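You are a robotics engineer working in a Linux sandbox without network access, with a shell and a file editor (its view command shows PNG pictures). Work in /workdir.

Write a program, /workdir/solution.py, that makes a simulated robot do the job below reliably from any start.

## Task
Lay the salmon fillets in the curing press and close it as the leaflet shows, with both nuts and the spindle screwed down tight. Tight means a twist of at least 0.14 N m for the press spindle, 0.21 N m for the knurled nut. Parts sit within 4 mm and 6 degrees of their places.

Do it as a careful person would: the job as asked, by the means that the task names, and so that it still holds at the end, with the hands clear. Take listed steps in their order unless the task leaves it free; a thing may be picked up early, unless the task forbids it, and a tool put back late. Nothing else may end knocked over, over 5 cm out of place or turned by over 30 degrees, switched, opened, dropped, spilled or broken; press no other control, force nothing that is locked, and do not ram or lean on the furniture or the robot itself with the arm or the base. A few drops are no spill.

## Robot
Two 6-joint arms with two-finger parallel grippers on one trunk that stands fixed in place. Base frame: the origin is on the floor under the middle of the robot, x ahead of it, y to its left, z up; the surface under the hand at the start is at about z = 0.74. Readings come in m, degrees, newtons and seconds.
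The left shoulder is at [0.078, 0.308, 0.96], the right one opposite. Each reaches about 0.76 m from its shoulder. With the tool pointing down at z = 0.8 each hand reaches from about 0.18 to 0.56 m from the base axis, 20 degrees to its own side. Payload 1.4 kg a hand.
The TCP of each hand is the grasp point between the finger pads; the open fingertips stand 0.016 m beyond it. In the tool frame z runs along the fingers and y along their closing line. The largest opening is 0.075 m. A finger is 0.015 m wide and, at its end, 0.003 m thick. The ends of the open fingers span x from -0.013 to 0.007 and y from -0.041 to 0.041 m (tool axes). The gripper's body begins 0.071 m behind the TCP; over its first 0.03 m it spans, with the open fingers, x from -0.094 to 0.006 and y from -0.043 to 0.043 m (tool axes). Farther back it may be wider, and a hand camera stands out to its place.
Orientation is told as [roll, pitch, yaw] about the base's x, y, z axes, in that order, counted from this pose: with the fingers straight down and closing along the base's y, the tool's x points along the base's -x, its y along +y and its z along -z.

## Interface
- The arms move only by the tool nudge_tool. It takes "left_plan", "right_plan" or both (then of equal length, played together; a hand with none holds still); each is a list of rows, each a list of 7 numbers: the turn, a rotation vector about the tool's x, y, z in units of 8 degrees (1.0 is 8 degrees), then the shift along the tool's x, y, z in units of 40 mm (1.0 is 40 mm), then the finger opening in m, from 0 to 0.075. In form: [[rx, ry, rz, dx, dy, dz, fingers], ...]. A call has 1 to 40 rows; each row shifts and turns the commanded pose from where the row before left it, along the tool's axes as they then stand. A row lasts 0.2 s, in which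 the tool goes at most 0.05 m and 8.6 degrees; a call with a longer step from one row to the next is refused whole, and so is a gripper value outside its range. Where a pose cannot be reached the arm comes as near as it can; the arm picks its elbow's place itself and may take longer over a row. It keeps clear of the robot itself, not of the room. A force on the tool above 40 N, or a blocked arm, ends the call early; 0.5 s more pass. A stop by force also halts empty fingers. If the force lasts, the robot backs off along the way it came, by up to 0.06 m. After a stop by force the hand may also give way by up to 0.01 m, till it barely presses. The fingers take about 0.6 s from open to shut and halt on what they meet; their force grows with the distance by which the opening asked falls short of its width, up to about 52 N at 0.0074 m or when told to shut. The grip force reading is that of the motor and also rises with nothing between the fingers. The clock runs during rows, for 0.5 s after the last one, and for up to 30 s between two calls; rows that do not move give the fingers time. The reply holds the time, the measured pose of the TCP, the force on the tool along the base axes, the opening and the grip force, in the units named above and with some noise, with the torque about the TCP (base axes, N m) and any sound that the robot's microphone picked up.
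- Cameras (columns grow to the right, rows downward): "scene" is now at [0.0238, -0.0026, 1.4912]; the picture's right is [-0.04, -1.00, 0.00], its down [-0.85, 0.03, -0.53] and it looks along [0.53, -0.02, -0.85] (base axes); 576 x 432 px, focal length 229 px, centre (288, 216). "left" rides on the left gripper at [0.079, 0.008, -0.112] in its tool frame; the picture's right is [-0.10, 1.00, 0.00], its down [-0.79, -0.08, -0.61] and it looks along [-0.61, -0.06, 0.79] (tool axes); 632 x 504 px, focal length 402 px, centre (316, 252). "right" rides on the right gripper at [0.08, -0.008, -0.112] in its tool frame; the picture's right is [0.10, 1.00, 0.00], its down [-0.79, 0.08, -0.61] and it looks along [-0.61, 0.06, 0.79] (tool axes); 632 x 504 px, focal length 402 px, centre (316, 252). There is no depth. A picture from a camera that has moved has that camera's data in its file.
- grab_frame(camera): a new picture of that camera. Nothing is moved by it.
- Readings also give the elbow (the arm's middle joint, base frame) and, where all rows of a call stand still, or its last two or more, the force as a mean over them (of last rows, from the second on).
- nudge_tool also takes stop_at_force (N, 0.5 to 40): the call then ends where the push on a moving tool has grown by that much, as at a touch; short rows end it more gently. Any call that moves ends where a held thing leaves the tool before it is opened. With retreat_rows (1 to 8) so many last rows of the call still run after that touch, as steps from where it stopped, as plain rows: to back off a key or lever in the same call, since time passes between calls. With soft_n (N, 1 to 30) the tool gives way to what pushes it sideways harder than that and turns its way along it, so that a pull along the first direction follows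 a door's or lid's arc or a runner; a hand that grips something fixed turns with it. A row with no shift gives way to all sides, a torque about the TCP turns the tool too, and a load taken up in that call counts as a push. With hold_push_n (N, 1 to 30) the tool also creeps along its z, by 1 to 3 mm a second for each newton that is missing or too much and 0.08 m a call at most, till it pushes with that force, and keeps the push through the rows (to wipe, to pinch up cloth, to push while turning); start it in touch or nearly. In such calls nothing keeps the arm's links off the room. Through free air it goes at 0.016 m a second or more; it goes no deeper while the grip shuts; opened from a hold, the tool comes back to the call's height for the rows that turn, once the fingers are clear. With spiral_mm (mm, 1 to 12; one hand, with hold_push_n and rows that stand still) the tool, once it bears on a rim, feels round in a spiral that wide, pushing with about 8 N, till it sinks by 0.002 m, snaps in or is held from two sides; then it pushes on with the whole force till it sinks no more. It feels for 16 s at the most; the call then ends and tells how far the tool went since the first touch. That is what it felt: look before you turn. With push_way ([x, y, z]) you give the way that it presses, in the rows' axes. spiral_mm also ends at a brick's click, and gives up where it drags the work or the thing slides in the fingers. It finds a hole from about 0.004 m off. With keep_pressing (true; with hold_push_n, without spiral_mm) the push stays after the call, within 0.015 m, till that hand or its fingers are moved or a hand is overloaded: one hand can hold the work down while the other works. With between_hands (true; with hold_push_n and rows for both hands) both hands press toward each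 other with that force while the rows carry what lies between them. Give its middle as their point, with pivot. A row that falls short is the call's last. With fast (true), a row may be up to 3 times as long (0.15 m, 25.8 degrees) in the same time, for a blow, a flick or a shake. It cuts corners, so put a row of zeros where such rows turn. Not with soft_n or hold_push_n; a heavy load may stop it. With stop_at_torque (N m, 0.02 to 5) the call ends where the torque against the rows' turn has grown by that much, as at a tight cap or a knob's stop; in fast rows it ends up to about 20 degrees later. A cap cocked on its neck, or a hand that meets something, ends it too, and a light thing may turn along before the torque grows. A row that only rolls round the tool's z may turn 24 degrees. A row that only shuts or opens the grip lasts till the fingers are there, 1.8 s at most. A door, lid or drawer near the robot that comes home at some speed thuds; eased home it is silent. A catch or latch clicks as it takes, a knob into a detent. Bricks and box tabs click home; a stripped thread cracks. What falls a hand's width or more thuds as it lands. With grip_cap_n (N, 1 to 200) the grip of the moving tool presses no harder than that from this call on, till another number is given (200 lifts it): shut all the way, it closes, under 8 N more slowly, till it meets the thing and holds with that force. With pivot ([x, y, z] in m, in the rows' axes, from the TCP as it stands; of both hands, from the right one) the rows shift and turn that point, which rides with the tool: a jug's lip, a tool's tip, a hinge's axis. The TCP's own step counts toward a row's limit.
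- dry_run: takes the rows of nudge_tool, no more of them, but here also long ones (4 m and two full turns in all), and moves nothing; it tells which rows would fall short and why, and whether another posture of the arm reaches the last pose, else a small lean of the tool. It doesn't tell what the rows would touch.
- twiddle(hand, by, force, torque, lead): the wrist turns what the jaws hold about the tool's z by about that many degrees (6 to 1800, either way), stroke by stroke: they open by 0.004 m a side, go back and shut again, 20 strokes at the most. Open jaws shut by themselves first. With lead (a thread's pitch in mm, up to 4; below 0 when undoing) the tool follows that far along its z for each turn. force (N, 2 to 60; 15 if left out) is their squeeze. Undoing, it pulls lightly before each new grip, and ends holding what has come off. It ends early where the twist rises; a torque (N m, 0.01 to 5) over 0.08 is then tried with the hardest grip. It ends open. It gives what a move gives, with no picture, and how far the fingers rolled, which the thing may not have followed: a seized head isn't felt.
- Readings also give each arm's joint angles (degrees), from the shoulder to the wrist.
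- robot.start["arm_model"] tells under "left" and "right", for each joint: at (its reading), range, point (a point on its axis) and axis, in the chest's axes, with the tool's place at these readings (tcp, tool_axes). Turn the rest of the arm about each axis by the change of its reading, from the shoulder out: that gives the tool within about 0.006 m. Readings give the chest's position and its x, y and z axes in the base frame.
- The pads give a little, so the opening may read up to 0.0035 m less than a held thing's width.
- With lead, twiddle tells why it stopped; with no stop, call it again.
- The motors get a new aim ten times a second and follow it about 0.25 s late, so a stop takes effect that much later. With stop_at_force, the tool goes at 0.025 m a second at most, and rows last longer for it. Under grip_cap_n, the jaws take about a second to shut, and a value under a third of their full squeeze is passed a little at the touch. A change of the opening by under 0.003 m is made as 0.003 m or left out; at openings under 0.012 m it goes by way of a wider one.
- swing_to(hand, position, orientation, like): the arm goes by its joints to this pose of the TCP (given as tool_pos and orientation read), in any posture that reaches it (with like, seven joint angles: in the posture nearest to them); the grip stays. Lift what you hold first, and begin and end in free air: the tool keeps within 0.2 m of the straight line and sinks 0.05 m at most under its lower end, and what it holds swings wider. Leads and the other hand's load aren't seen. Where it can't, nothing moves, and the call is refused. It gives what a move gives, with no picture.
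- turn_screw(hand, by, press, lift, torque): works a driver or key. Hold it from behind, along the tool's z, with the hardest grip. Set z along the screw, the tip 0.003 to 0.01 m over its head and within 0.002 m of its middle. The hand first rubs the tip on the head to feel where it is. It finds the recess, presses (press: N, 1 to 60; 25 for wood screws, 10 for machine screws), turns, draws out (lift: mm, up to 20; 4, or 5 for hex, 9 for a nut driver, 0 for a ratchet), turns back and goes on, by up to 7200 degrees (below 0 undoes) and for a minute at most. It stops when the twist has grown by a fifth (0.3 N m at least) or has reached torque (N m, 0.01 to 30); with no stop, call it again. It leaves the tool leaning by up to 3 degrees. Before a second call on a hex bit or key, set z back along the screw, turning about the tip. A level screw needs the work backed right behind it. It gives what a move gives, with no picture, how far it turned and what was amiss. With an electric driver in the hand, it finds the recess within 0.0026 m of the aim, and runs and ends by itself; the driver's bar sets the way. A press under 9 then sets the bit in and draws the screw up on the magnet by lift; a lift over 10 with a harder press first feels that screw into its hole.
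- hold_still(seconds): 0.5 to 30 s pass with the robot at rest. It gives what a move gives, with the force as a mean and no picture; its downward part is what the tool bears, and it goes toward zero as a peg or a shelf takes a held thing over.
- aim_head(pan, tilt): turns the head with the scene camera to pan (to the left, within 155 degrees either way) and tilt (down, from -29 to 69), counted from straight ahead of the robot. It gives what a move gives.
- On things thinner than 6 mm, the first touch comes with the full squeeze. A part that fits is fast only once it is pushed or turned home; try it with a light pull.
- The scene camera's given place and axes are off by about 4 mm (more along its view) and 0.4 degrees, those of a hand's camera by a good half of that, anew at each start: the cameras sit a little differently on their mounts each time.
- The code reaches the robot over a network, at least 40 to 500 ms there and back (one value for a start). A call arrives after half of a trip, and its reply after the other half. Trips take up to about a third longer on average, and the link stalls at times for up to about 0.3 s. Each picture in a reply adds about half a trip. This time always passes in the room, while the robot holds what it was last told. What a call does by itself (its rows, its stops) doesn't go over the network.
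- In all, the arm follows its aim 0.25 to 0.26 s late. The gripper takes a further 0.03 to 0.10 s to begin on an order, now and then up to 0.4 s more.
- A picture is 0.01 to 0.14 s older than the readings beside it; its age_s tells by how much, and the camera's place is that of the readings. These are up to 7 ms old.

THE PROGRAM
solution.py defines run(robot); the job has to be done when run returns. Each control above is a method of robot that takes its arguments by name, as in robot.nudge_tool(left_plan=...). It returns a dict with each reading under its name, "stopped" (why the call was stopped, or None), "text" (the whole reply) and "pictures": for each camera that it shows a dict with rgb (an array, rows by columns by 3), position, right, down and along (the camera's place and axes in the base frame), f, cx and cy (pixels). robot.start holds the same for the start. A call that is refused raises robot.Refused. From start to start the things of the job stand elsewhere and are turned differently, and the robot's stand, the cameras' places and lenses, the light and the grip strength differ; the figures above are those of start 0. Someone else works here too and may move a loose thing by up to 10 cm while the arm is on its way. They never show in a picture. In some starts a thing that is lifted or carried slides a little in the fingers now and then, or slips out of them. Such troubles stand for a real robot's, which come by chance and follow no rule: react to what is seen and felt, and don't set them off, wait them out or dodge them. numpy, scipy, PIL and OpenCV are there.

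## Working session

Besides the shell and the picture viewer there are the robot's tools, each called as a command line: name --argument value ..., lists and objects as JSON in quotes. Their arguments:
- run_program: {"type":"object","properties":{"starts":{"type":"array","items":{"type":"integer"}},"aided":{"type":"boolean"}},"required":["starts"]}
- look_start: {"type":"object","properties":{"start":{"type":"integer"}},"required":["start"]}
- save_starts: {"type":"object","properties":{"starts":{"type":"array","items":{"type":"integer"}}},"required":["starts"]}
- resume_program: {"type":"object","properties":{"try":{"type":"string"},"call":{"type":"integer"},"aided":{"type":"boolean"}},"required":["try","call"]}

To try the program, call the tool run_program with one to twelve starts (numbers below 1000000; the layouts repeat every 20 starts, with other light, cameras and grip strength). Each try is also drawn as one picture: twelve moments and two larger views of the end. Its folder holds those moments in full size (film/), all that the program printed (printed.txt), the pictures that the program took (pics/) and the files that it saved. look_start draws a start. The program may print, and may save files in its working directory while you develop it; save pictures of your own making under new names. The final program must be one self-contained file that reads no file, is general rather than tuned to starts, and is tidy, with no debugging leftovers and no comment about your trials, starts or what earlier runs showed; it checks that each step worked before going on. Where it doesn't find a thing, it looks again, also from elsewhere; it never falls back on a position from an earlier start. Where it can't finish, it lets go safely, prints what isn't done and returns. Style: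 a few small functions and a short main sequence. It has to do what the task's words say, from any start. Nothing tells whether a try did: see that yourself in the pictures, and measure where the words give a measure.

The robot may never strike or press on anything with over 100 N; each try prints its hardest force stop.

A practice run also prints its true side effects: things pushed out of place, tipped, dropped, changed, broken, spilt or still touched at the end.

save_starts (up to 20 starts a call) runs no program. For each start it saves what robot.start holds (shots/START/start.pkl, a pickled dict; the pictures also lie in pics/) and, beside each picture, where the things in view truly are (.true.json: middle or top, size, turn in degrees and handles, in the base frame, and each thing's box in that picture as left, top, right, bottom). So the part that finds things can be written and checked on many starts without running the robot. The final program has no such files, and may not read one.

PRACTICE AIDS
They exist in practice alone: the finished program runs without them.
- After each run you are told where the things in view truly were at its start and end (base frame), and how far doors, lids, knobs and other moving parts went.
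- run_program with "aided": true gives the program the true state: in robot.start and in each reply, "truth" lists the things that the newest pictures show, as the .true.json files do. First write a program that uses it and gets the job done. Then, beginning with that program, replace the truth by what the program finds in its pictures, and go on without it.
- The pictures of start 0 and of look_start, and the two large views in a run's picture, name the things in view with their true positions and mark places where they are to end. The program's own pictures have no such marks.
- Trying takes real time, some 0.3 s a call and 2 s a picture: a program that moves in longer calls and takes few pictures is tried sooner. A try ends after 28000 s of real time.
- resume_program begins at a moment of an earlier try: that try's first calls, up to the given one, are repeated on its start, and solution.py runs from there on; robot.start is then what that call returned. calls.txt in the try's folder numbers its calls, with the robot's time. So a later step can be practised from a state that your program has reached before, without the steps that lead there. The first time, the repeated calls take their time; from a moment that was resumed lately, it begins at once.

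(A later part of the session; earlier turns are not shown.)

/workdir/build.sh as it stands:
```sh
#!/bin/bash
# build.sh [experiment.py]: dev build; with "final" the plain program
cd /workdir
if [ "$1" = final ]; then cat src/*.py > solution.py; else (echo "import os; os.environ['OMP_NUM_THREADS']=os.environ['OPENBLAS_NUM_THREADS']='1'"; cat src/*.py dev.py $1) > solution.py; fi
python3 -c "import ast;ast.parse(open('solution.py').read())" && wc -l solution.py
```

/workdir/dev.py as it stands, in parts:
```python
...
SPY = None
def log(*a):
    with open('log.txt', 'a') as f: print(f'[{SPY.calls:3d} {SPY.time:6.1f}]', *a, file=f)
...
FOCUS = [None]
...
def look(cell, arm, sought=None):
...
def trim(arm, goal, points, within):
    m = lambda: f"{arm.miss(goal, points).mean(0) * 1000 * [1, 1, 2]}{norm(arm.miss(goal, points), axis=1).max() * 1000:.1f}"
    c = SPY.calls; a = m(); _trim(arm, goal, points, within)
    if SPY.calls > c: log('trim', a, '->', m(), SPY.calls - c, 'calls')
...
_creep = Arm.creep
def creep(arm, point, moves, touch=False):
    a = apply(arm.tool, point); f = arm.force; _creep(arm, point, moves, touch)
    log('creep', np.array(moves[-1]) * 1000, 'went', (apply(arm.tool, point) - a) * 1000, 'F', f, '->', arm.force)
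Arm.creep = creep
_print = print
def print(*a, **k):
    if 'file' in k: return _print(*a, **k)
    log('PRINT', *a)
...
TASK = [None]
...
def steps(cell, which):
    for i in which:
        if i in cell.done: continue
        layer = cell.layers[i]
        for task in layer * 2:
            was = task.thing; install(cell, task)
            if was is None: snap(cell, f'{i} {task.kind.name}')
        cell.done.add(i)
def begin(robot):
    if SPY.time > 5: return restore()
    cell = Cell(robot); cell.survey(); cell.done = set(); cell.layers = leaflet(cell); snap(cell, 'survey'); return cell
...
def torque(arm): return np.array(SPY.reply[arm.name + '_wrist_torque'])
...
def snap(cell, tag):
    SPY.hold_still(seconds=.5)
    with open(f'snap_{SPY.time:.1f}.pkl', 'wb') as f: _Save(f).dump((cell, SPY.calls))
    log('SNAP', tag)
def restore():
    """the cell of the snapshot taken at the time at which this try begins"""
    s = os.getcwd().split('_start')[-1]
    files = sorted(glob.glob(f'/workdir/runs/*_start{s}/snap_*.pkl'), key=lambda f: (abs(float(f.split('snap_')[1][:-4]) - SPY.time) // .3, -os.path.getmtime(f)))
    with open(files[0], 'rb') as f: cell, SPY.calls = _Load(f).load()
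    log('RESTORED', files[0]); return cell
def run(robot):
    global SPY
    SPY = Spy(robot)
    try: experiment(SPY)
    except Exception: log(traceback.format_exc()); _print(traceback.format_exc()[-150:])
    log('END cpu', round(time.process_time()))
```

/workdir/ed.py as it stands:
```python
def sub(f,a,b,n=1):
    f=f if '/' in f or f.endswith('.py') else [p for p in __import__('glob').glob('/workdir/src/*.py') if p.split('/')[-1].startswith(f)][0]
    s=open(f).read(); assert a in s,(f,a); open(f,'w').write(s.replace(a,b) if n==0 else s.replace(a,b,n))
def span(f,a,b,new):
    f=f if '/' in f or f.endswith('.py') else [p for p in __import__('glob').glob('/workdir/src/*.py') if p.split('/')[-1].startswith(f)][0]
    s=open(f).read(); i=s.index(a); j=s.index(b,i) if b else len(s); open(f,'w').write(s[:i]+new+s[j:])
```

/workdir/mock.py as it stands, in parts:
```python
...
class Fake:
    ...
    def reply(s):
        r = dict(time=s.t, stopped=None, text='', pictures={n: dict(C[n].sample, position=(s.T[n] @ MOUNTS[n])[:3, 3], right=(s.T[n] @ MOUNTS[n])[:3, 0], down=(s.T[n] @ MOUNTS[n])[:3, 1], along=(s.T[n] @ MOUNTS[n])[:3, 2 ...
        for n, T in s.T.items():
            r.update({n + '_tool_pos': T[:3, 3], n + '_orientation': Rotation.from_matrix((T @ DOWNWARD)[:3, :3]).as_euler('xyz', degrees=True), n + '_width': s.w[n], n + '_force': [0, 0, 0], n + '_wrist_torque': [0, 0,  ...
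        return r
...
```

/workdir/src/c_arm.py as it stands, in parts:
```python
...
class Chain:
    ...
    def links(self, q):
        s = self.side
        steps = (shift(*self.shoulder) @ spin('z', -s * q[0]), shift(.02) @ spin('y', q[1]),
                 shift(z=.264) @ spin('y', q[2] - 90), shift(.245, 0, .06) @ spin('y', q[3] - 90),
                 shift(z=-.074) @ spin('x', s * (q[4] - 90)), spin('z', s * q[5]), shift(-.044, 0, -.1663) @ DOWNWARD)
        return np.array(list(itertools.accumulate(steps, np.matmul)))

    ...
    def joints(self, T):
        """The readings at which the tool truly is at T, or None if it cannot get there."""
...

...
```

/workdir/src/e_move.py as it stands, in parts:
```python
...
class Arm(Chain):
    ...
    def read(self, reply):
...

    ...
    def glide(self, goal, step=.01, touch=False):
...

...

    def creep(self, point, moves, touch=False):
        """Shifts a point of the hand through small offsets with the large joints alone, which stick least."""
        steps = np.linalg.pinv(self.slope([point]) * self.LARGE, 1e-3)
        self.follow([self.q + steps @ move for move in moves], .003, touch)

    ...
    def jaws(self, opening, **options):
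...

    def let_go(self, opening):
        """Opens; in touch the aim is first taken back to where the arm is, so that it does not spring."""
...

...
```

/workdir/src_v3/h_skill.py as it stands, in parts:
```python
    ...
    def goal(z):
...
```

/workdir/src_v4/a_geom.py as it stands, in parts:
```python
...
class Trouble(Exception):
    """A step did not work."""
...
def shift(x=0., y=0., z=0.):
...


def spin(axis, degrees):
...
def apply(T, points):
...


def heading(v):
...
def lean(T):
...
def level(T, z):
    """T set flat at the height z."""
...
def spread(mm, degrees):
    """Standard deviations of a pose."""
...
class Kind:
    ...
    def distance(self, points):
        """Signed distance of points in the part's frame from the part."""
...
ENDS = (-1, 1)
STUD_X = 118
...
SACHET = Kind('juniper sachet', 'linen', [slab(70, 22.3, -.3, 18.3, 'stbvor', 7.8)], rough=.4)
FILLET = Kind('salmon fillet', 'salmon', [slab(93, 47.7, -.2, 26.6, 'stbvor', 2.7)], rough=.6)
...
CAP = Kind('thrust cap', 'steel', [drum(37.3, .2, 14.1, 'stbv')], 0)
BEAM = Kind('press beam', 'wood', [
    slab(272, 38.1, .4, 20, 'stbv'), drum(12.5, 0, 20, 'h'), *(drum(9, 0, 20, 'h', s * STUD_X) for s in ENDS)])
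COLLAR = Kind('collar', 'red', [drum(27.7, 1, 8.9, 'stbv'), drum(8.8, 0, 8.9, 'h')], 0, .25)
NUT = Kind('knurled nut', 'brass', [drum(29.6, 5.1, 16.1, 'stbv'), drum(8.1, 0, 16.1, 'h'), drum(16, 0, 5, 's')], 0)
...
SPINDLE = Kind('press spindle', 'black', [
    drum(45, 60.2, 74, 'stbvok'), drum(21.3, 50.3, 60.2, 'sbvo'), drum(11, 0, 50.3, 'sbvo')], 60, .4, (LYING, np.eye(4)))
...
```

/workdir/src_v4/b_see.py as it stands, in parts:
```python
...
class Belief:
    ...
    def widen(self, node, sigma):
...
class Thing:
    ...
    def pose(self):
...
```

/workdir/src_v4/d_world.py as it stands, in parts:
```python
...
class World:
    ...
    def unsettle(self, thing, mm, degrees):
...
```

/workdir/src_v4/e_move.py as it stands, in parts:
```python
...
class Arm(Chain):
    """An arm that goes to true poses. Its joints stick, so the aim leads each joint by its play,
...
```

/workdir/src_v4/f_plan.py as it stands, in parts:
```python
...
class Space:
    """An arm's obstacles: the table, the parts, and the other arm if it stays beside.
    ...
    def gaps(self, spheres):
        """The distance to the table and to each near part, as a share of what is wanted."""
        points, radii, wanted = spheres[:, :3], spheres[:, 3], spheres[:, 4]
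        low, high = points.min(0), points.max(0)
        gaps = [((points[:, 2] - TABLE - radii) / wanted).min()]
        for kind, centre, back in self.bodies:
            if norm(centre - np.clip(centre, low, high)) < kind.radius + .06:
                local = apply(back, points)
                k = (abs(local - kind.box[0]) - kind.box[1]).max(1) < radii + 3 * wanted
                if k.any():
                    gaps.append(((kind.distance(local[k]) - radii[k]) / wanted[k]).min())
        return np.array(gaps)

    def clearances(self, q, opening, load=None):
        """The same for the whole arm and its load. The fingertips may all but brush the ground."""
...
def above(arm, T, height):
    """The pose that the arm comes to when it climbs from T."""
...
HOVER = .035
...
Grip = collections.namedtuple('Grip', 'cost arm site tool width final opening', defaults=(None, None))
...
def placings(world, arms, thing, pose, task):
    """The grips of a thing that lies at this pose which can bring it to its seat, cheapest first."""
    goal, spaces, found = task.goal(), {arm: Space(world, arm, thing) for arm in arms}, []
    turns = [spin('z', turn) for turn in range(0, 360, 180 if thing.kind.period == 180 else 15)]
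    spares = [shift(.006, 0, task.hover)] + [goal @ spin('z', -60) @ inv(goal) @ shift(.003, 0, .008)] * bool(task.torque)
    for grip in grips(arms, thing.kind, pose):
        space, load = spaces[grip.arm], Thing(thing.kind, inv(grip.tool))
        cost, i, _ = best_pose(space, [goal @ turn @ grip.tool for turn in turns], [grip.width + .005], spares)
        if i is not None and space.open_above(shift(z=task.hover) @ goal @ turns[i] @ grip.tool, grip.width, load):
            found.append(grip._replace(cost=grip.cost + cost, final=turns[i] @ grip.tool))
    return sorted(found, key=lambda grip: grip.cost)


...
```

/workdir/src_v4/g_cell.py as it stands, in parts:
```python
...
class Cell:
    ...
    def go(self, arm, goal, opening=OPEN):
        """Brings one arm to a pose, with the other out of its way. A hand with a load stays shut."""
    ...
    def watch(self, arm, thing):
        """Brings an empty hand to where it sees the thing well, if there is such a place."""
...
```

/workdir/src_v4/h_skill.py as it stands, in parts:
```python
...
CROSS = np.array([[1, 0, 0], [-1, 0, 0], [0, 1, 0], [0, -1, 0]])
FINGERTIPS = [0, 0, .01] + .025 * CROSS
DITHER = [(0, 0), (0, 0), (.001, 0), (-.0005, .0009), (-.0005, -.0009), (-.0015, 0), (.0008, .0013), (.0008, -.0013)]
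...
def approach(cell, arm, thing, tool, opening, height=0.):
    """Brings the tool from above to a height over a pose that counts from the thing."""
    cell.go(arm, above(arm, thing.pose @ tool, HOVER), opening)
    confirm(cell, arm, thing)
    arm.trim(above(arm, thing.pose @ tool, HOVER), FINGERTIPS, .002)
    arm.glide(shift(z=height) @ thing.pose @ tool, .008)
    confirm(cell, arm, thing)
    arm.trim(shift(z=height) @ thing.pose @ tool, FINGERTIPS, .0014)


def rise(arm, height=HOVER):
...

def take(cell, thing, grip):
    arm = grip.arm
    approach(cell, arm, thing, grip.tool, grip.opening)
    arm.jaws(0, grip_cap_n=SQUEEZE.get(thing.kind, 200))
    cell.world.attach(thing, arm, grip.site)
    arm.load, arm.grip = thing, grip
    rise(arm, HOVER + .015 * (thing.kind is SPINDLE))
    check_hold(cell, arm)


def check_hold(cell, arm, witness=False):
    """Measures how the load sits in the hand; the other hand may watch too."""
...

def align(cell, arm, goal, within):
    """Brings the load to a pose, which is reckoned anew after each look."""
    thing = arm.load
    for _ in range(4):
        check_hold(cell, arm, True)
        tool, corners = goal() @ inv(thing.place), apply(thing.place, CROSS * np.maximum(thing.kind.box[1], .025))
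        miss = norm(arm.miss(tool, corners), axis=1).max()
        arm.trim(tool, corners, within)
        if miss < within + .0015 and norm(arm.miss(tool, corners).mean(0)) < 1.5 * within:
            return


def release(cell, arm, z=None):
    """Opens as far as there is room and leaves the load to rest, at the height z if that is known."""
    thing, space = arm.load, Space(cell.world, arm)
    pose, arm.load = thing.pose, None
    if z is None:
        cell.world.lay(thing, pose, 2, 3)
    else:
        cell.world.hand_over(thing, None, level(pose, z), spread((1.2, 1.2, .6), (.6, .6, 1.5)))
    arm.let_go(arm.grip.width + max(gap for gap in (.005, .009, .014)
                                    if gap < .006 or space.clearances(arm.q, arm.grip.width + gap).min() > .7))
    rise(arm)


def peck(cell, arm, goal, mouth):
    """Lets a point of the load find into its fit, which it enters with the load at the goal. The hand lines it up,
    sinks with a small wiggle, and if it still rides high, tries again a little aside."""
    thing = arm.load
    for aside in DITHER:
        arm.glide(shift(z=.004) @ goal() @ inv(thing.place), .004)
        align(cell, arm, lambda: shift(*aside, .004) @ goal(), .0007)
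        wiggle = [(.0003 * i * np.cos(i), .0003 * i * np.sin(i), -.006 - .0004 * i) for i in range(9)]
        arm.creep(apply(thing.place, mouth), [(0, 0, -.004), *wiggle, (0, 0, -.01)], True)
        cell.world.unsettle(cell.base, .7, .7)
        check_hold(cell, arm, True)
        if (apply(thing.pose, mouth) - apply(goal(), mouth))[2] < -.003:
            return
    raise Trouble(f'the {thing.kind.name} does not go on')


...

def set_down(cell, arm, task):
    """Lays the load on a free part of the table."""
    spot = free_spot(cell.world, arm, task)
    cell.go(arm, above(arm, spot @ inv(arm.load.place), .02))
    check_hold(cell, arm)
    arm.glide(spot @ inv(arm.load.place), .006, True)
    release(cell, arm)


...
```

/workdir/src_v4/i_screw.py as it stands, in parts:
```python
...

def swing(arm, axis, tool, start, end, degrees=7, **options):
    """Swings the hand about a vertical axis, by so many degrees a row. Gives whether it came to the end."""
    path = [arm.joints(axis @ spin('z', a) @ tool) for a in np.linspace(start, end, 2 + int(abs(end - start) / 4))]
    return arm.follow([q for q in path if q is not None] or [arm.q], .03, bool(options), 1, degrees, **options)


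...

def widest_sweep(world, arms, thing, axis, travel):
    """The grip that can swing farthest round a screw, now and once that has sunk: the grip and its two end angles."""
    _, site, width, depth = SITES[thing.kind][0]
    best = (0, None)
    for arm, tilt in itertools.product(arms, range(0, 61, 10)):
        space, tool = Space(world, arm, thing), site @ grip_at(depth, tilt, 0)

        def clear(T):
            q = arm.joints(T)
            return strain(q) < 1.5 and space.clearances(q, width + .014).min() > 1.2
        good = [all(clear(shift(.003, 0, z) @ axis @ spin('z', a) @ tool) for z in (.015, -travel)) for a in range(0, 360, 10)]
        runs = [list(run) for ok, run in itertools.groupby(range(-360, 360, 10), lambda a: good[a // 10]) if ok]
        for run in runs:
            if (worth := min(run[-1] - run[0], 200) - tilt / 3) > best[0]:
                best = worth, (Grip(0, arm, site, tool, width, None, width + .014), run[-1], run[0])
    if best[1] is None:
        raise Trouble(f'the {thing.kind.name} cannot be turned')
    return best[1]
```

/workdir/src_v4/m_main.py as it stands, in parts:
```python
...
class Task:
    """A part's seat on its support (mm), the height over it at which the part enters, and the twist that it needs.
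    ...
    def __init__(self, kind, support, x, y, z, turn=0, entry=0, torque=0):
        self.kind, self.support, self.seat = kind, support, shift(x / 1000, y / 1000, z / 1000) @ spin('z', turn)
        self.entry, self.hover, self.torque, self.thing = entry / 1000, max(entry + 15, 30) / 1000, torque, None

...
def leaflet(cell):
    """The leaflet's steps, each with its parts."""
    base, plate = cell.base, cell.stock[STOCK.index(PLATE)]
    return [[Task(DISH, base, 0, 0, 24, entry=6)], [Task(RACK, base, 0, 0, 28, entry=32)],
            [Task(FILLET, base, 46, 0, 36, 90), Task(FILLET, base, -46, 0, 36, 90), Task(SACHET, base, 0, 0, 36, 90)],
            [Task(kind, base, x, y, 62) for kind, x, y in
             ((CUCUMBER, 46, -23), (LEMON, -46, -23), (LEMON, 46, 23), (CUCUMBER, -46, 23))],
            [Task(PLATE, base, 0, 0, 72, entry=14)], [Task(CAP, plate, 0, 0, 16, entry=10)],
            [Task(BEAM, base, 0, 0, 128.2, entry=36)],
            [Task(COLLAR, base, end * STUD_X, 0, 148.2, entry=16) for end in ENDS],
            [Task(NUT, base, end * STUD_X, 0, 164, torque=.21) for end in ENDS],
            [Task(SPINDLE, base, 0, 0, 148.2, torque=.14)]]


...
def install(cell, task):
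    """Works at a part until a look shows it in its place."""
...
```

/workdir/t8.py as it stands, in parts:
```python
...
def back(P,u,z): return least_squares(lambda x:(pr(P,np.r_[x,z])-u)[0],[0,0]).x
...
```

```bash
cd /workdir && cat > /tmp/e2.py <<'E'
import sys; sys.path.insert(0,'/workdir')
from ed import *
sub('f_', "gaps.append(((kind.distance(local[k]) - radii[k]) / wanted[k]).min())", "gaps.append(((kind.distance(local[k]) + .002 * (kind is FILLET) - radii[k]) / wanted[k]).min())")
sub('f_', '''"""The distance to the table and to each near part, as a share of what is wanted."""''', '''"""The distance to the table and to each near part, as a share of what is wanted. A fillet gives a little."""''')
sub('f_', '''    spares = [shift(.006, 0, task.hover)] + [goal @ spin('z', -60) @ inv(goal) @ shift(.003, 0, .008)] * bool(task.torque)
''', '''    spares = [shift(.006, 0, task.hover)] + [goal @ spin('z', -60) @ inv(goal) @ shift(.003, 0, .008)] * bool(task.torque)
    spares += [shift(.004, 0, task.hover) @ goal @ spin('y', 4 * end) @ inv(goal) for end in ENDS if thing.kind is BEAM]
''')
sub('f_', '''            found.append(grip._replace(cost=grip.cost + cost, final=turns[i] @ grip.tool))
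''', '''            final = turns[i] @ grip.tool
            cost += 2 * sum(arm is grip.arm and np.allclose(tried, final, atol=.01) for arm, tried in task.tried)
            found.append(grip._replace(cost=grip.cost + cost, final=final))
''')
sub('f_', '''"""The grips of a thing that lies at this pose which can bring it to its seat, cheapest first."""''', '''"""The grips of a thing that lies at this pose which can bring it to its seat, cheapest and untried first."""''')
sub('h_', "arm.trim(above(arm, thing.pose @ tool, HOVER), FINGERTIPS, .002)", "arm.trim(above(arm, thing.pose @ tool, HOVER), FINGERTIPS, .0022)")
sub('h_', "arm.trim(shift(z=height) @ thing.pose @ tool, FINGERTIPS, .0014)", "arm.trim(shift(z=height) @ thing.pose @ tool, FINGERTIPS, .0015)")
span('h_', 'def align(', 'def release(', '''def align(cell, arm, goal, within):
    """Brings the load to a pose, which is reckoned anew after each look."""
    thing = arm.load
    for _ in range(3):
        check_hold(cell, arm, True)
        tool, corners = goal() @ inv(thing.place), apply(thing.place, CROSS * np.maximum(thing.kind.box[1], .02))
        miss = norm(arm.miss(tool, corners), axis=1).max()
        arm.trim(tool, corners, within)
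        if miss < within + .002:
            return


''')
span('h_', 'def peck(', 'def set_down(', '''def feel(cell, arm, goal, mouth, aside, depth):
    """Lines the load up over the goal and lets a point of it sink that much deeper, with a small wiggle."""
    thing = arm.load
    arm.glide(shift(z=.005) @ goal() @ inv(thing.place), .004)
    align(cell, arm, lambda: shift(*aside, .005) @ goal(), .0014)
    way = apply(goal(), mouth) - apply(thing.pose, mouth) + [*aside, 0]
    wiggle = [depth * np.array([.05 * i * np.cos(i), .05 * i * np.sin(i), -.3 - .07 * i]) for i in range(9)]
    arm.creep(apply(thing.place, mouth), way + [(0, 0, .002), (0, 0, 0), *wiggle, (0, 0, -depth)])
    cell.world.unsettle(cell.base, .7, .7)
    check_hold(cell, arm, True)


def peck(cell, arm, goal, mouth):
    """Lets a point of the load find into its fit, which it enters with the load at the goal.
    While it still rides high, the hand tries again a little aside."""
    for aside in DITHER:
        feel(cell, arm, goal, mouth, aside, .006)
        if (apply(arm.load.pose, mouth) - apply(goal(), mouth))[2] < -.002:
            return
    raise Trouble(f'the {arm.load.kind.name} does not go on')


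def sinks(cell, arm, seat):
    """Lowers the load to just over its seat. Gives whether all of it came down."""
    thing = arm.load
    arm.glide(seat(.0025) @ inv(thing.place), .005, True)
    check_hold(cell, arm, True)
    return (apply(inv(seat(0)) @ thing.pose, thing.kind.skin) - thing.kind.skin)[:, 2].max() < .009


def lower(cell, arm, seat, entry):
    """Lowers the load into a loose fit; where it rides on the rim, it is lifted and lined up anew."""
    thing = arm.load
    for _ in range(3):
        arm.glide(seat(entry + .006) @ inv(thing.place), .006)
        align(cell, arm, lambda: seat(entry + .006), .0013)
        if sinks(cell, arm, seat):
            corners = apply(thing.place, CROSS * np.maximum(thing.kind.box[1], .02))
            return arm.trim(seat(.002) @ inv(thing.place), corners, .0016)
    raise Trouble(f'the {thing.kind.name} does not go down')


def put(cell, arm, task):
    """Lowers the load to its seat while the other hand watches."""
    thing, turn = arm.load, arm.grip.final @ inv(arm.grip.tool)

    def seat(z):
        return shift(z=z) @ task.goal() @ turn
    cell.go(arm, seat(task.hover) @ inv(thing.place))
    check_hold(cell, arm)
    ahead = [arm.joints(seat(0) @ spin('z', turn) @ inv(thing.place)) for turn in (0, -30, -60)[:3 if task.torque else 1]]
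    arm.ahead = [q for q in ahead if q is not None]
    cell.watch(arm.other, thing)
    arm.ahead = []
    align(cell, arm, lambda: seat(task.hover), .0025)
    q = arm.joints(seat(.002) @ inv(thing.place))
    if q is None or Space(cell.world, arm).clearances(q, arm.grip.width).min() < .3:
        raise Trouble(f'the {thing.kind.name} has shifted in the hand')
    if task.torque:
        start_thread(cell, arm, seat)
        return release(cell, arm, thing.pose[2, 3])
    if thing.kind in (BEAM, COLLAR, CAP):
        far = STUD_X / 1000 * (1 if arm.grip.tool[0, 3] < 0 else -1)
        for x in (far, -far) if thing.kind is BEAM else (0,):
            peck(cell, arm, lambda: seat(task.entry) @ shift(x) @ spin('y', 2.2 * np.sign(x)) @ shift(-x), [x, 0, 0])
        any(sinks(cell, arm, seat) for _ in range(3))
    else:
        lower(cell, arm, seat, task.entry)
    release(cell, arm, seat(0)[2, 3])
    cell.look(arm.other)


''')
sub('e_', '''    def creep(self, point, moves, touch=False):
        """Shifts a point of the hand through small offsets with the large joints alone, which stick least."""''', '''    def creep(self, point, moves):
        """Shifts a point of the hand, in touch, through small offsets with the large joints alone, which stick least."""''')
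sub('e_', "for move in moves], .003, touch)", "for move in moves], .003, True)")
span('i_', 'def swing(', 'def widest_sweep(', '''def swing(arm, axis, tool, start, end, touch):
    """Swings the hand about a vertical axis."""
    path = [arm.joints(axis @ spin('z', a) @ tool) for a in np.linspace(start, end, 2 + int(abs(end - start) / 4))]
    arm.follow([q for q in path if q is not None] or [arm.q], .03, touch, 2 if touch else 3, 6 if touch else 8)


def start_thread(cell, arm, seat):
    """Sets the load on its thread and turns it in, until it withstands a light pull."""
    thing = arm.load
    for aside in DITHER:
        feel(cell, arm, lambda: seat(0), [0, 0, 0], aside, .004)
        axis = level(thing.pose, thing.pose[2, 3])
        swing(arm, shift(z=-.002) @ axis, inv(axis) @ arm.tool, 0, -55, True)
        arm.creep(thing.place[:3, 3], [(0, 0, .005)])
        cell.world.unsettle(cell.base, 1, 1)
        check_hold(cell, arm, True)
        if (thing.pose - seat(0))[2, 3] < .0015:
            return arm.creep(thing.place[:3, 3], [(0, 0, -.001)])
    raise Trouble(f'the {thing.kind.name} does not catch its thread')


''')
sub('m_', "self.entry, self.hover, self.torque, self.thing = entry / 1000, max(entry + 15, 30) / 1000, torque, None", "self.entry, self.hover, self.torque = entry / 1000, max(entry + 15, 30) / 1000, torque\n        self.thing, self.tried = None, []")
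sub('m_', "        take(cell, thing, grip)\n        put(cell, grip.arm, task)", "        take(cell, thing, grip)\n        task.tried.append((grip.arm, grip.final))\n        put(cell, grip.arm, task)")
sub('m_', "Task(FILLET, base, 46, 0, 36, 90), Task(FILLET, base, -46, 0, 36, 90), Task(SACHET, base, 0, 0, 36, 90)", "*(Task(FILLET, base, end * 46.5, 0, 36, 90) for end in ENDS), Task(SACHET, base, 0, 0, 36, 90, 22)")
sub('/workdir/dev.py', '''def creep(arm, point, moves, touch=False):
    a = apply(arm.tool, point); f = arm.force; _creep(arm, point, moves, touch)''', '''def creep(arm, point, moves):
    a = apply(arm.tool, point); f = arm.force; _creep(arm, point, moves)''')
sub('/workdir/dev.py', "_print = print\n", '''_follow = Arm.follow
def follow(arm, path, step, touch=False, rest=3, degrees=7, **options):
    g = arm.gain; _follow(arm, path, step, touch, rest, degrees, **options)
    with open('lag.txt', 'a') as f: _print(SPY.calls, arm.name[0], int(touch), rest, f'{g:.2f}', *(path[-1] - arm.q).round(2), *((arm.links(path[-1])[6] - arm.links(arm.q)[6])[:3, 3] * 1000).round(2), *arm.q.round(0), *arm.force, file=f)
Arm.follow = follow
_print = print
''')
sub('/workdir/dev.py', '''            was = task.thing; install(cell, task)
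''', '''            was = task.thing
            try: install(cell, task)
            except Trouble as t: log('FAILED', t); raise
''')
E
python3 /tmp/e2.py; grep -n "far = \|far\b" src_v4/h_skill.py | head -4; python3 - <<'E'
import re
print(open('/workdir/runs/022_start8/log.txt').read().count('stroke'))
E
grep -n "stroke\|shut" runs/022_start8/log.txt | head -40 | cut -c1-190
```

```text
77:    """Opens as far as there is room and leaves the load to rest, at the height z if that is known."""
125:        far = STUD_X / 1000 * -np.sign(arm.grip.site[0, 3] + arm.grip.tool[0, 3])
126:        peck(cell, arm, lambda: seat(task.entry) @ shift(far) @ spin('y', 2.2 * np.sign(far)) @ shift(-far), [far, 0, 0])
127:        peck(cell, arm, lambda: seat(task.entry) @ shift(-far) @ spin('y', 2.2 * np.sign(far)) @ shift(far), [-far, 0, 0])
25
319:[682 1086.5] shut at [ 0.4  0.4 -3.8] az 0.6 F [4.5 0.5 3.7] Mz -0.004 (-0.03) dev [-0.   0.7 -1.5  1.3  0.  -0.2] w29.0 
321:[683 1092.0] stroke 0 True at [-1.9  3.1 -4.3] az -130.4 F [-4.9 -7.6  0. ] Mz 0.115 (0.05) dev [ 0.  -0.1 -0.4  0.6  0.1  0.5] w27.6 
324:[690 1105.0] shut at [-1.3  0.1  1.3] az 0.5 F [8.1 1.7 2.1] Mz 0.079 (0.02) dev [-0.1 -0.  -0.5  0.5 -0.6 -0. ] w29.0 
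326:[691 1112.0] stroke 1 True at [ 0.8 -2.4 -0.7] az -130.5 F [-1.6 -4.1  0.1] Mz 0.088 (0.07) dev [ 0.1  0.2 -0.4  0.8 -0.6  0.9] w28.7 
329:[700 1128.2] shut at [1.8 0.6 0.1] az -1.1 F [ 1.7 -2.5  5.8] Mz -0.012 (-0.02) dev [-0.1  0.3 -0.1 -0.4 -0.3 -0.1] w29.0 
331:[701 1133.4] stroke 2 True at [ 0.4 -2.  -0.5] az -129.2 F [-3.6 -6.9  0. ] Mz 0.126 (0.09) dev [ 0.1  0.5 -1.   2.   0.4  1.9] w29.4 
334:[707 1145.4] shut at [ 0.3  0.1 -1.4] az -0.7 F [2.5 0.9 2.5] Mz -0.036 (-0.05) dev [-0.1 -0.2  0.5 -0.  -0.3  0.1] w29.0 
336:[708 1151.8] stroke 3 True at [-0.6  0.9 -1.9] az -129.3 F [-3.6 -8.9 -0.6] Mz 0.170 (0.11) dev [ 0.2  0.5 -1.3  1.4  0.9  1.7] w29.0 
351:[725 1190.7] shut at [-1.9  0.2 -2.3] az 0.7 F [3.  1.  1.3] Mz 0.004 (-0.02) dev [-0.1  0.3 -0.5 -0.  -0.5  0.1] w28.7 
353:[726 1197.5] stroke 4 True at [ 1.8 -0.5 -3.2] az -129.7 F [-3.1 -7.3 -1.1] Mz 0.158 (0.11) dev [ 0.1  0.4 -0.6  1.   0.7  1.5] w27.6 
356:[735 1214.2] shut at [1.  0.2 3.8] az -0.6 F [ 4.2 -1.1  2.9] Mz 0.041 (0.02) dev [-0.1 -0.   0.  -0.  -0.2  0.1] w29.0 
357:[736 1219.8] stroke 5 True at [ 0.5 -1.4  1.2] az -129.4 F [-3.6 -7.1 -0.9] Mz 0.121 (0.08) dev [ 0.1  1.2 -1.8  2.   0.4  1.9] w29.0 
360:[743 1232.6] shut at [-0.7  0.4 -2.3] az -0.7 F [-1.  -0.4  1.4] Mz -0.027 (-0.02) dev [-0.1  0.2 -0.5  0.5 -0.1 -0.2] w29.4 
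362:[744 1238.2] stroke 6 True at [-0.2  0.6 -2.4] az -129.3 F [-3.4 -8.6  0.3] Mz 0.146 (0.09) dev [ 0.2  0.4 -1.   0.9  1.4  1.9] w29.4 
366:[752 1253.2] shut at [ 0.5  0.6 -0.2] az 0.0 F [8.1 1.3 2.5] Mz 0.063 (0.02) dev [-0.1  0.3 -0.8  0.7 -0.6  0.1] w28.7 
367:[753 1260.9] stroke 7 True at [-2.  -1.3 -1.9] az -130.4 F [6.3 6.6 4. ] Mz 0.005 (0.04) dev [ 0.   0.  -0.1  0.5 -0.6  0.7] w27.6 
370:[760 1274.4] shut at [0.7 0.1 1. ] az -0.1 F [-9.3 -1.4 -0.8] Mz -0.030 (0.02) dev [-0.   0.1 -0.2  0.1  0.2 -0.1] w29.0 
372:[761 1281.8] stroke 8 True at [ 0.1 -1.7 -0.5] az -130.0 F [-0.4 -3.9 -0.2] Mz 0.074 (0.06) dev [ 0.1 -0.2  0.5  0.2 -0.1  0.9] w28.3 
375:[769 1296.8] shut at [ 1.1  0.9 -2.3] az 0.1 F [6.6 0.5 2.8] Mz 0.030 (0.00) dev [-0.2 -0.2  0.4 -0.8 -0.6  0.2] w29.4 
377:[770 1303.3] stroke 9 True at [ 1.3 -2.1 -2.9] az -129.4 F [-3.7 -7.4 -0.1] Mz 0.140 (0.10) dev [ 0.1  1.  -2.   2.3  1.   1.9] w29.4 
380:[778 1317.9] shut at [ 1.4  0.4 -1. ] az -0.2 F [-6.2 -0.2 -0.8] Mz -0.018 (0.01) dev [-0.1  0.7 -1.2  0.5 -0.3 -0.1] w29.4 
382:[779 1323.5] stroke 10 True at [ 1.  -2.8 -1.9] az -129.2 F [-3.2 -7.6 -0.3] Mz 0.092 (0.06) dev [ 0.1  1.  -1.7  2.1  0.8  2.1] w29.4 
385:[786 1336.5] shut at [ 1.4  0.7 -1.7] az -0.2 F [-6.7 -1.5 -0.3] Mz -0.010 (0.02) dev [ 0.1  0.1 -0.3 -0.  -0.1  0.3] w27.6 
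387:[788 1350.1] stroke 11 True at [ 1.2  1.  -2.7] az -129.2 F [-3.8 -7.2  0. ] Mz 0.180 (0.12) dev [ 0.   1.  -2.1  2.3  0.9  1.9] w27.6 
401:[805 1389.4] shut at [-1.6  0.3 -5. ] az 0.4 F [8.4 1.6 2.4] Mz 0.072 (0.01) dev [-0.  -0.2  0.3 -0.4 -0.7  0.2] w28.3 
404:[807 1401.4] stroke 12 True at [ 0.6  4.5 -5. ] az -129.8 F [ -5.5 -10.   -1.5] Mz 0.210 (0.10) dev [ 0.1  0.6 -1.5 -0.   1.4  1.2] w27.6 
420:[824 1442.1] shut at [ 0.8  0.9 -0.5] az 0.5 F [7.7 0.4 2.8] Mz 0.031 (-0.01) dev [-0.3  0.1  0.1  0.  -0.3 -0.1] w29.0 
421:[826 1454.8] stroke 13 True at [-0.2  1.3 -0.5] az -130.0 F [-5.8 -9.5 -0.5] Mz 0.216 (0.14) dev [-0.   0.2 -0.1 -0.2  0.4  1.1] w29.0 
436:[843 1494.7] shut at [0.5 0.1 0.7] az 0.7 F [5.1 1.7 4.3] Mz -0.022 (-0.05) dev [-0.4  0.5  0.1 -0.4 -0.5 -0.3] w27.6 
438:[844 1497.0] stroke 14 False at [0.7 0.2 0.8] az -8.3 F [-8.1  0.7 -3.9] Mz -0.203 (-0.16) dev [0. 0. 0. 0. 0. 0.] w27.3 
450:[861 1527.4] shut at [ 0.5 -0.7 -0.7] az -9.9 F [-8.4  0.9 -0.6] Mz -0.070 (-0.06) dev [-0.   0.4  0.2 -0.2  0.5  1.1] w29.0 
452:[862 1538.1] stroke 0 True at [-1.1  2.3 -0.8] az 160.4 F [ 0.7  1.4 -0.2] Mz 0.058 (0.06) dev [ 0.   0.4 -0.1  0.7 -0.4 -0.2] w29.0 
455:[869 1552.4] shut at [-0.8 -0.3 -0.8] az -10.5 F [-0.1  0.8  4.5] Mz -0.020 (-0.02) dev [-0.2  0.5 -0.2  0.4 -0.   0.4] w29.4 
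456:[870 1559.4] stroke 1 True at [-1.1  0.4 -0.8] az 160.0 F [-2.2  1.  -2.7] Mz 0.082 (0.08) dev [ 0.   0.3 -0.8  0.7 -0.1 -0.5] w29.4 
459:[877 1574.0] shut at [-1.   0.1 -4.3] az -10.4 F [-1.2 -0.7  0.3] Mz -0.013 (-0.01) dev [-0.1  0.7 -1.5  1.6 -0.1  0.3] w29.0 
460:[878 1582.8] stroke 2 True at [-0.8  0.2 -3. ] az 159.6 F [ 9.1 -1.8 -0.4] Mz 0.081 (0.09) dev [-0.1  0.3 -1.   0.8 -0.1 -0. ] w28.3 
463:[891 1607.2] shut at [ 1.1  1.7 -4.6] az -10.1 F [-3.1  0.3  0. ] Mz 0.008 (0.01) dev [-0.1  1.4 -2.7  2.9 -0.2  0.1] w27.6 
464:[892 1614.3] stroke 3 True at [-0.1  2.9 -5.3] az 159.7 F [-6.4  0.3 -0.1] Mz 0.109 (0.10) dev [-0.   0.7 -1.6  1.6  0.1 -0.1] w27.6 
468:[905 1638.5] shut at [-1.6  1.2 -3.7] az -10.6 F [ 6.6 -0.1  3.4] Mz -0.009 (-0.03) dev [-0.1  0.8 -1.6  2.  -0.1  0.1] w28.7 
469:[906 1645.6] stroke 4 True at [ 1.2  1.1 -4.5] az 160.0 F [ 5.3 -1.4  4.9] Mz 0.035 (0.05) dev [-0.   1.  -1.9  1.5 -0.  -0.3] w27.6 
```

```bash
cd /workdir && cat > /tmp/e3.py <<'E'
import sys; sys.path.insert(0,'/workdir')
from ed import *
s=open('/workdir/src/i_screw.py').read()
s+='''

def stroke(arm, axis, grip, angles, squeeze, limit):
    """Grips a screw, swings on through the angles until the twist passes the limit, lets go and swings back.
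    Gives the twist that was felt last."""
    arm.jaws(0, grip_cap_n=squeeze)
    for a, b in zip(angles, angles[1:]):
        swing(arm, axis, grip.tool, a, b, True)
        felt = (arm.torque + np.cross((arm.tool - axis)[:3, 3], arm.force))[2]
        if felt > limit:
            break
    arm.let_go(grip.opening)
    swing(arm, axis, grip.tool, b, angles[0], False)
    return felt


def tighten(cell, task):
    """Turns a screw down. The squeeze sets the twist at which the pads slip on it,
    so it is tight when it has stopped sinking and that twist is felt."""
    thing, world = task.thing, cell.world
    travel, pitch, squeeze = THREADS[thing.kind]

    def axis():
        return shift(z=(thing.pose - task.goal())[2, 3]) @ task.goal()

    def height():
        world.belief.widen(thing, spread((0, 0, 1), (0, 0, 10)))
        world.unsettle(cell.base, .5, .5)
        cell.look(arm)
        return (thing.pose - task.goal())[2, 3]
    grip, start, end = widest_sweep(world, cell.arms, thing, axis(), travel)
    arm, limit, firm = grip.arm, 1.2 * task.torque + .09, 0
    approach(cell, arm, thing, inv(thing.pose) @ axis() @ spin('z', start) @ grip.tool, grip.opening)
    z = height()
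    for _ in range(round(3 * travel / pitch * 360 / (start - end))):
        arm.trim(axis() @ spin('z', start) @ grip.tool, FINGERTIPS, .0018)
        near = z + travel < 1.5 * pitch
        felt = stroke(arm, axis(), grip, np.linspace(start, end, 4 if near else 2), squeeze, limit)
        before, z = z, height()
        still = near and before - z < .4 * pitch * (start - end) / 360
        firm = firm + (felt > limit) if still else 0
        if firm == 2:
            return rise(arm)
        squeeze *= 1.15 if still and felt < limit else 1
    raise Trouble(f'the {thing.kind.name} does not get tight')
'''
s=s.replace('''def swing(arm''','''# A thread's travel and pitch, and the squeeze with which it is turned.
THREADS = {NUT: (.0068, .00125, 28), SPINDLE: (.046, .003, 14)}


def swing(arm''',1)
s=s.replace("                best = worth, (Grip(0, arm, site, tool, width, None, width + .014), run[-1], run[0])","                sweep = (run[-1] - run[0]) // (thing.kind.period or 1) * (thing.kind.period or 1)\n                best = worth, (Grip(0, arm, site, tool, width, None, width + .014), run[-1], run[-1] - sweep)")
open('/workdir/src/i_screw.py','w').write(s)
E
python3 /tmp/e3.py; cat > x10.py <<'E'
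def tru(name, p):
    T = [x for x in SPY.reply.get('truth') or [] if x['name'] == name]
    if not T: return ''
    x = min(T, key=lambda x: norm(np.array(x['centre']) - p)); return f"TRUE {x['centre']} yaw {x['yaw']} tilt {x['tilt']}"
_swing = swing
def swing(arm, axis, tool, start, end, touch):
    _swing(arm, axis, tool, start, end, touch)
    if touch:
        T = inv(axis @ spin('z', end)) @ arm.tool @ inv(tool); m = arm.torque + np.cross(arm.tool[:3, 3] - axis[:3, 3], arm.force)
        log('swing', round(start), round(end), 'at', T[:3, 3] * 1000, 'az', round(heading(T[:3, 0]), 1), 'F', arm.force, f'Mz {m[2]:.3f} ({arm.torque[2]:.2f})', f'w{arm.width * 1000:.1f}', tru('press spindle', axis[:3, 3]) if FOCUS[0].kind is SPINDLE else '')
_ws = widest_sweep
def widest_sweep(*a):
    g, s, e = r = _ws(*a); log('SWEEP', g.arm.name, s, e, 'tilt', round(180 - lean(g.tool))); return r
_tighten = tighten
def tighten(cell, task):
    TASK[0] = task; FOCUS[0] = task.thing; _tighten(cell, task); snap(cell, 'tight')
def experiment(robot):
    cell = begin(robot)
    steps(cell, range(9))
    for task in cell.layers[8]: tighten(cell, task)
    steps(cell, [9])
    tighten(cell, cell.layers[9][0])
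E
./build.sh x10.py && time python3 mock.py 2 2; grep -v "look\|view" /tmp/mock_start2/log.txt | cut -c1-200 | tail -50
```

```text
1953 solution.py
51, in experiment
  File "solution.py", line 1947, in tighten
  File "solution.py", line 1718, in tighten
Trouble: the knurled nut does not get tight

[670 1058.2]    ! nudge_tool 
[671 1066.6]    ! nudge_tool 
[671 1066.6] swing 40 -180 at [ 0. -0.  0.] az 0.0 F [0 0 0] Mz 0.000 (0.00) w30.0 
[672 1067.6]    ! nudge_tool 
[673 1068.6]    ! nudge_tool 
[674 1075.4]    ! nudge_tool 
[676 1076.4]    ! nudge_tool 
[677 1084.8]    ! nudge_tool 
[677 1084.8] swing 40 -180 at [ 0. -0.  0.] az 0.0 F [0 0 0] Mz 0.000 (0.00) w30.0 
[678 1085.8]    ! nudge_tool 
[679 1086.8]    ! nudge_tool 
[680 1093.6]    ! nudge_tool 
[682 1094.6]    ! nudge_tool 
[683 1103.0]    ! nudge_tool 
[683 1103.0] swing 40 -180 at [ 0. -0.  0.] az 0.0 F [0 0 0] Mz 0.300 (0.30) w30.0 
[684 1104.0]    ! nudge_tool 
[685 1105.0]    ! nudge_tool 
[686 1111.8]    ! nudge_tool 
[688 1112.8]    ! nudge_tool 
[689 1121.2]    ! nudge_tool 
[689 1121.2] swing 40 -180 at [ 0. -0.  0.] az 0.0 F [0 0 0] Mz 0.000 (0.00) w30.0 
[690 1122.2]    ! nudge_tool 
[691 1123.2]    ! nudge_tool 
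[692 1130.0]    ! nudge_tool 
[694 1131.0]    ! nudge_tool 
[695 1139.4]    ! nudge_tool 
[695 1139.4] swing 40 -180 at [ 0. -0.  0.] az 0.0 F [0 0 0] Mz 0.000 (0.00) w30.0 
[696 1140.4]    ! nudge_tool 
[697 1141.4]    ! nudge_tool 
[698 1148.2]    ! nudge_tool 
[700 1149.2]    ! nudge_tool 
[701 1157.6]    ! nudge_tool 
[701 1157.6] swing 40 -180 at [ 0. -0.  0.] az 0.0 F [0 0 0] Mz 0.000 (0.00) w30.0 
[702 1158.6]    ! nudge_tool 
[703 1159.6]    ! nudge_tool 
[704 1166.4]    ! nudge_tool 
[706 1167.4]    ! nudge_tool 
[707 1175.8]    ! nudge_tool 
[707 1175.8] swing 40 -180 at [ 0. -0.  0.] az 0.0 F [0 0 0] Mz 0.000 (0.00) w30.0 
[708 1176.8]    ! nudge_tool 
[709 1177.8]    ! nudge_tool 
[710 1184.6]    ! nudge_tool 
[711 1184.6] Traceback (most recent call last):
  File "solution.py", line 1929, in run
  File "solution.py", line 1951, in experiment
  File "solution.py", line 1947, in tighten
  File "solution.py", line 1718, in tighten
Trouble: the knurled nut does not get tight

[711 1184.6] END cpu 136
real	2m17.408s
user	2m15.609s
sys	0m0.604s
```

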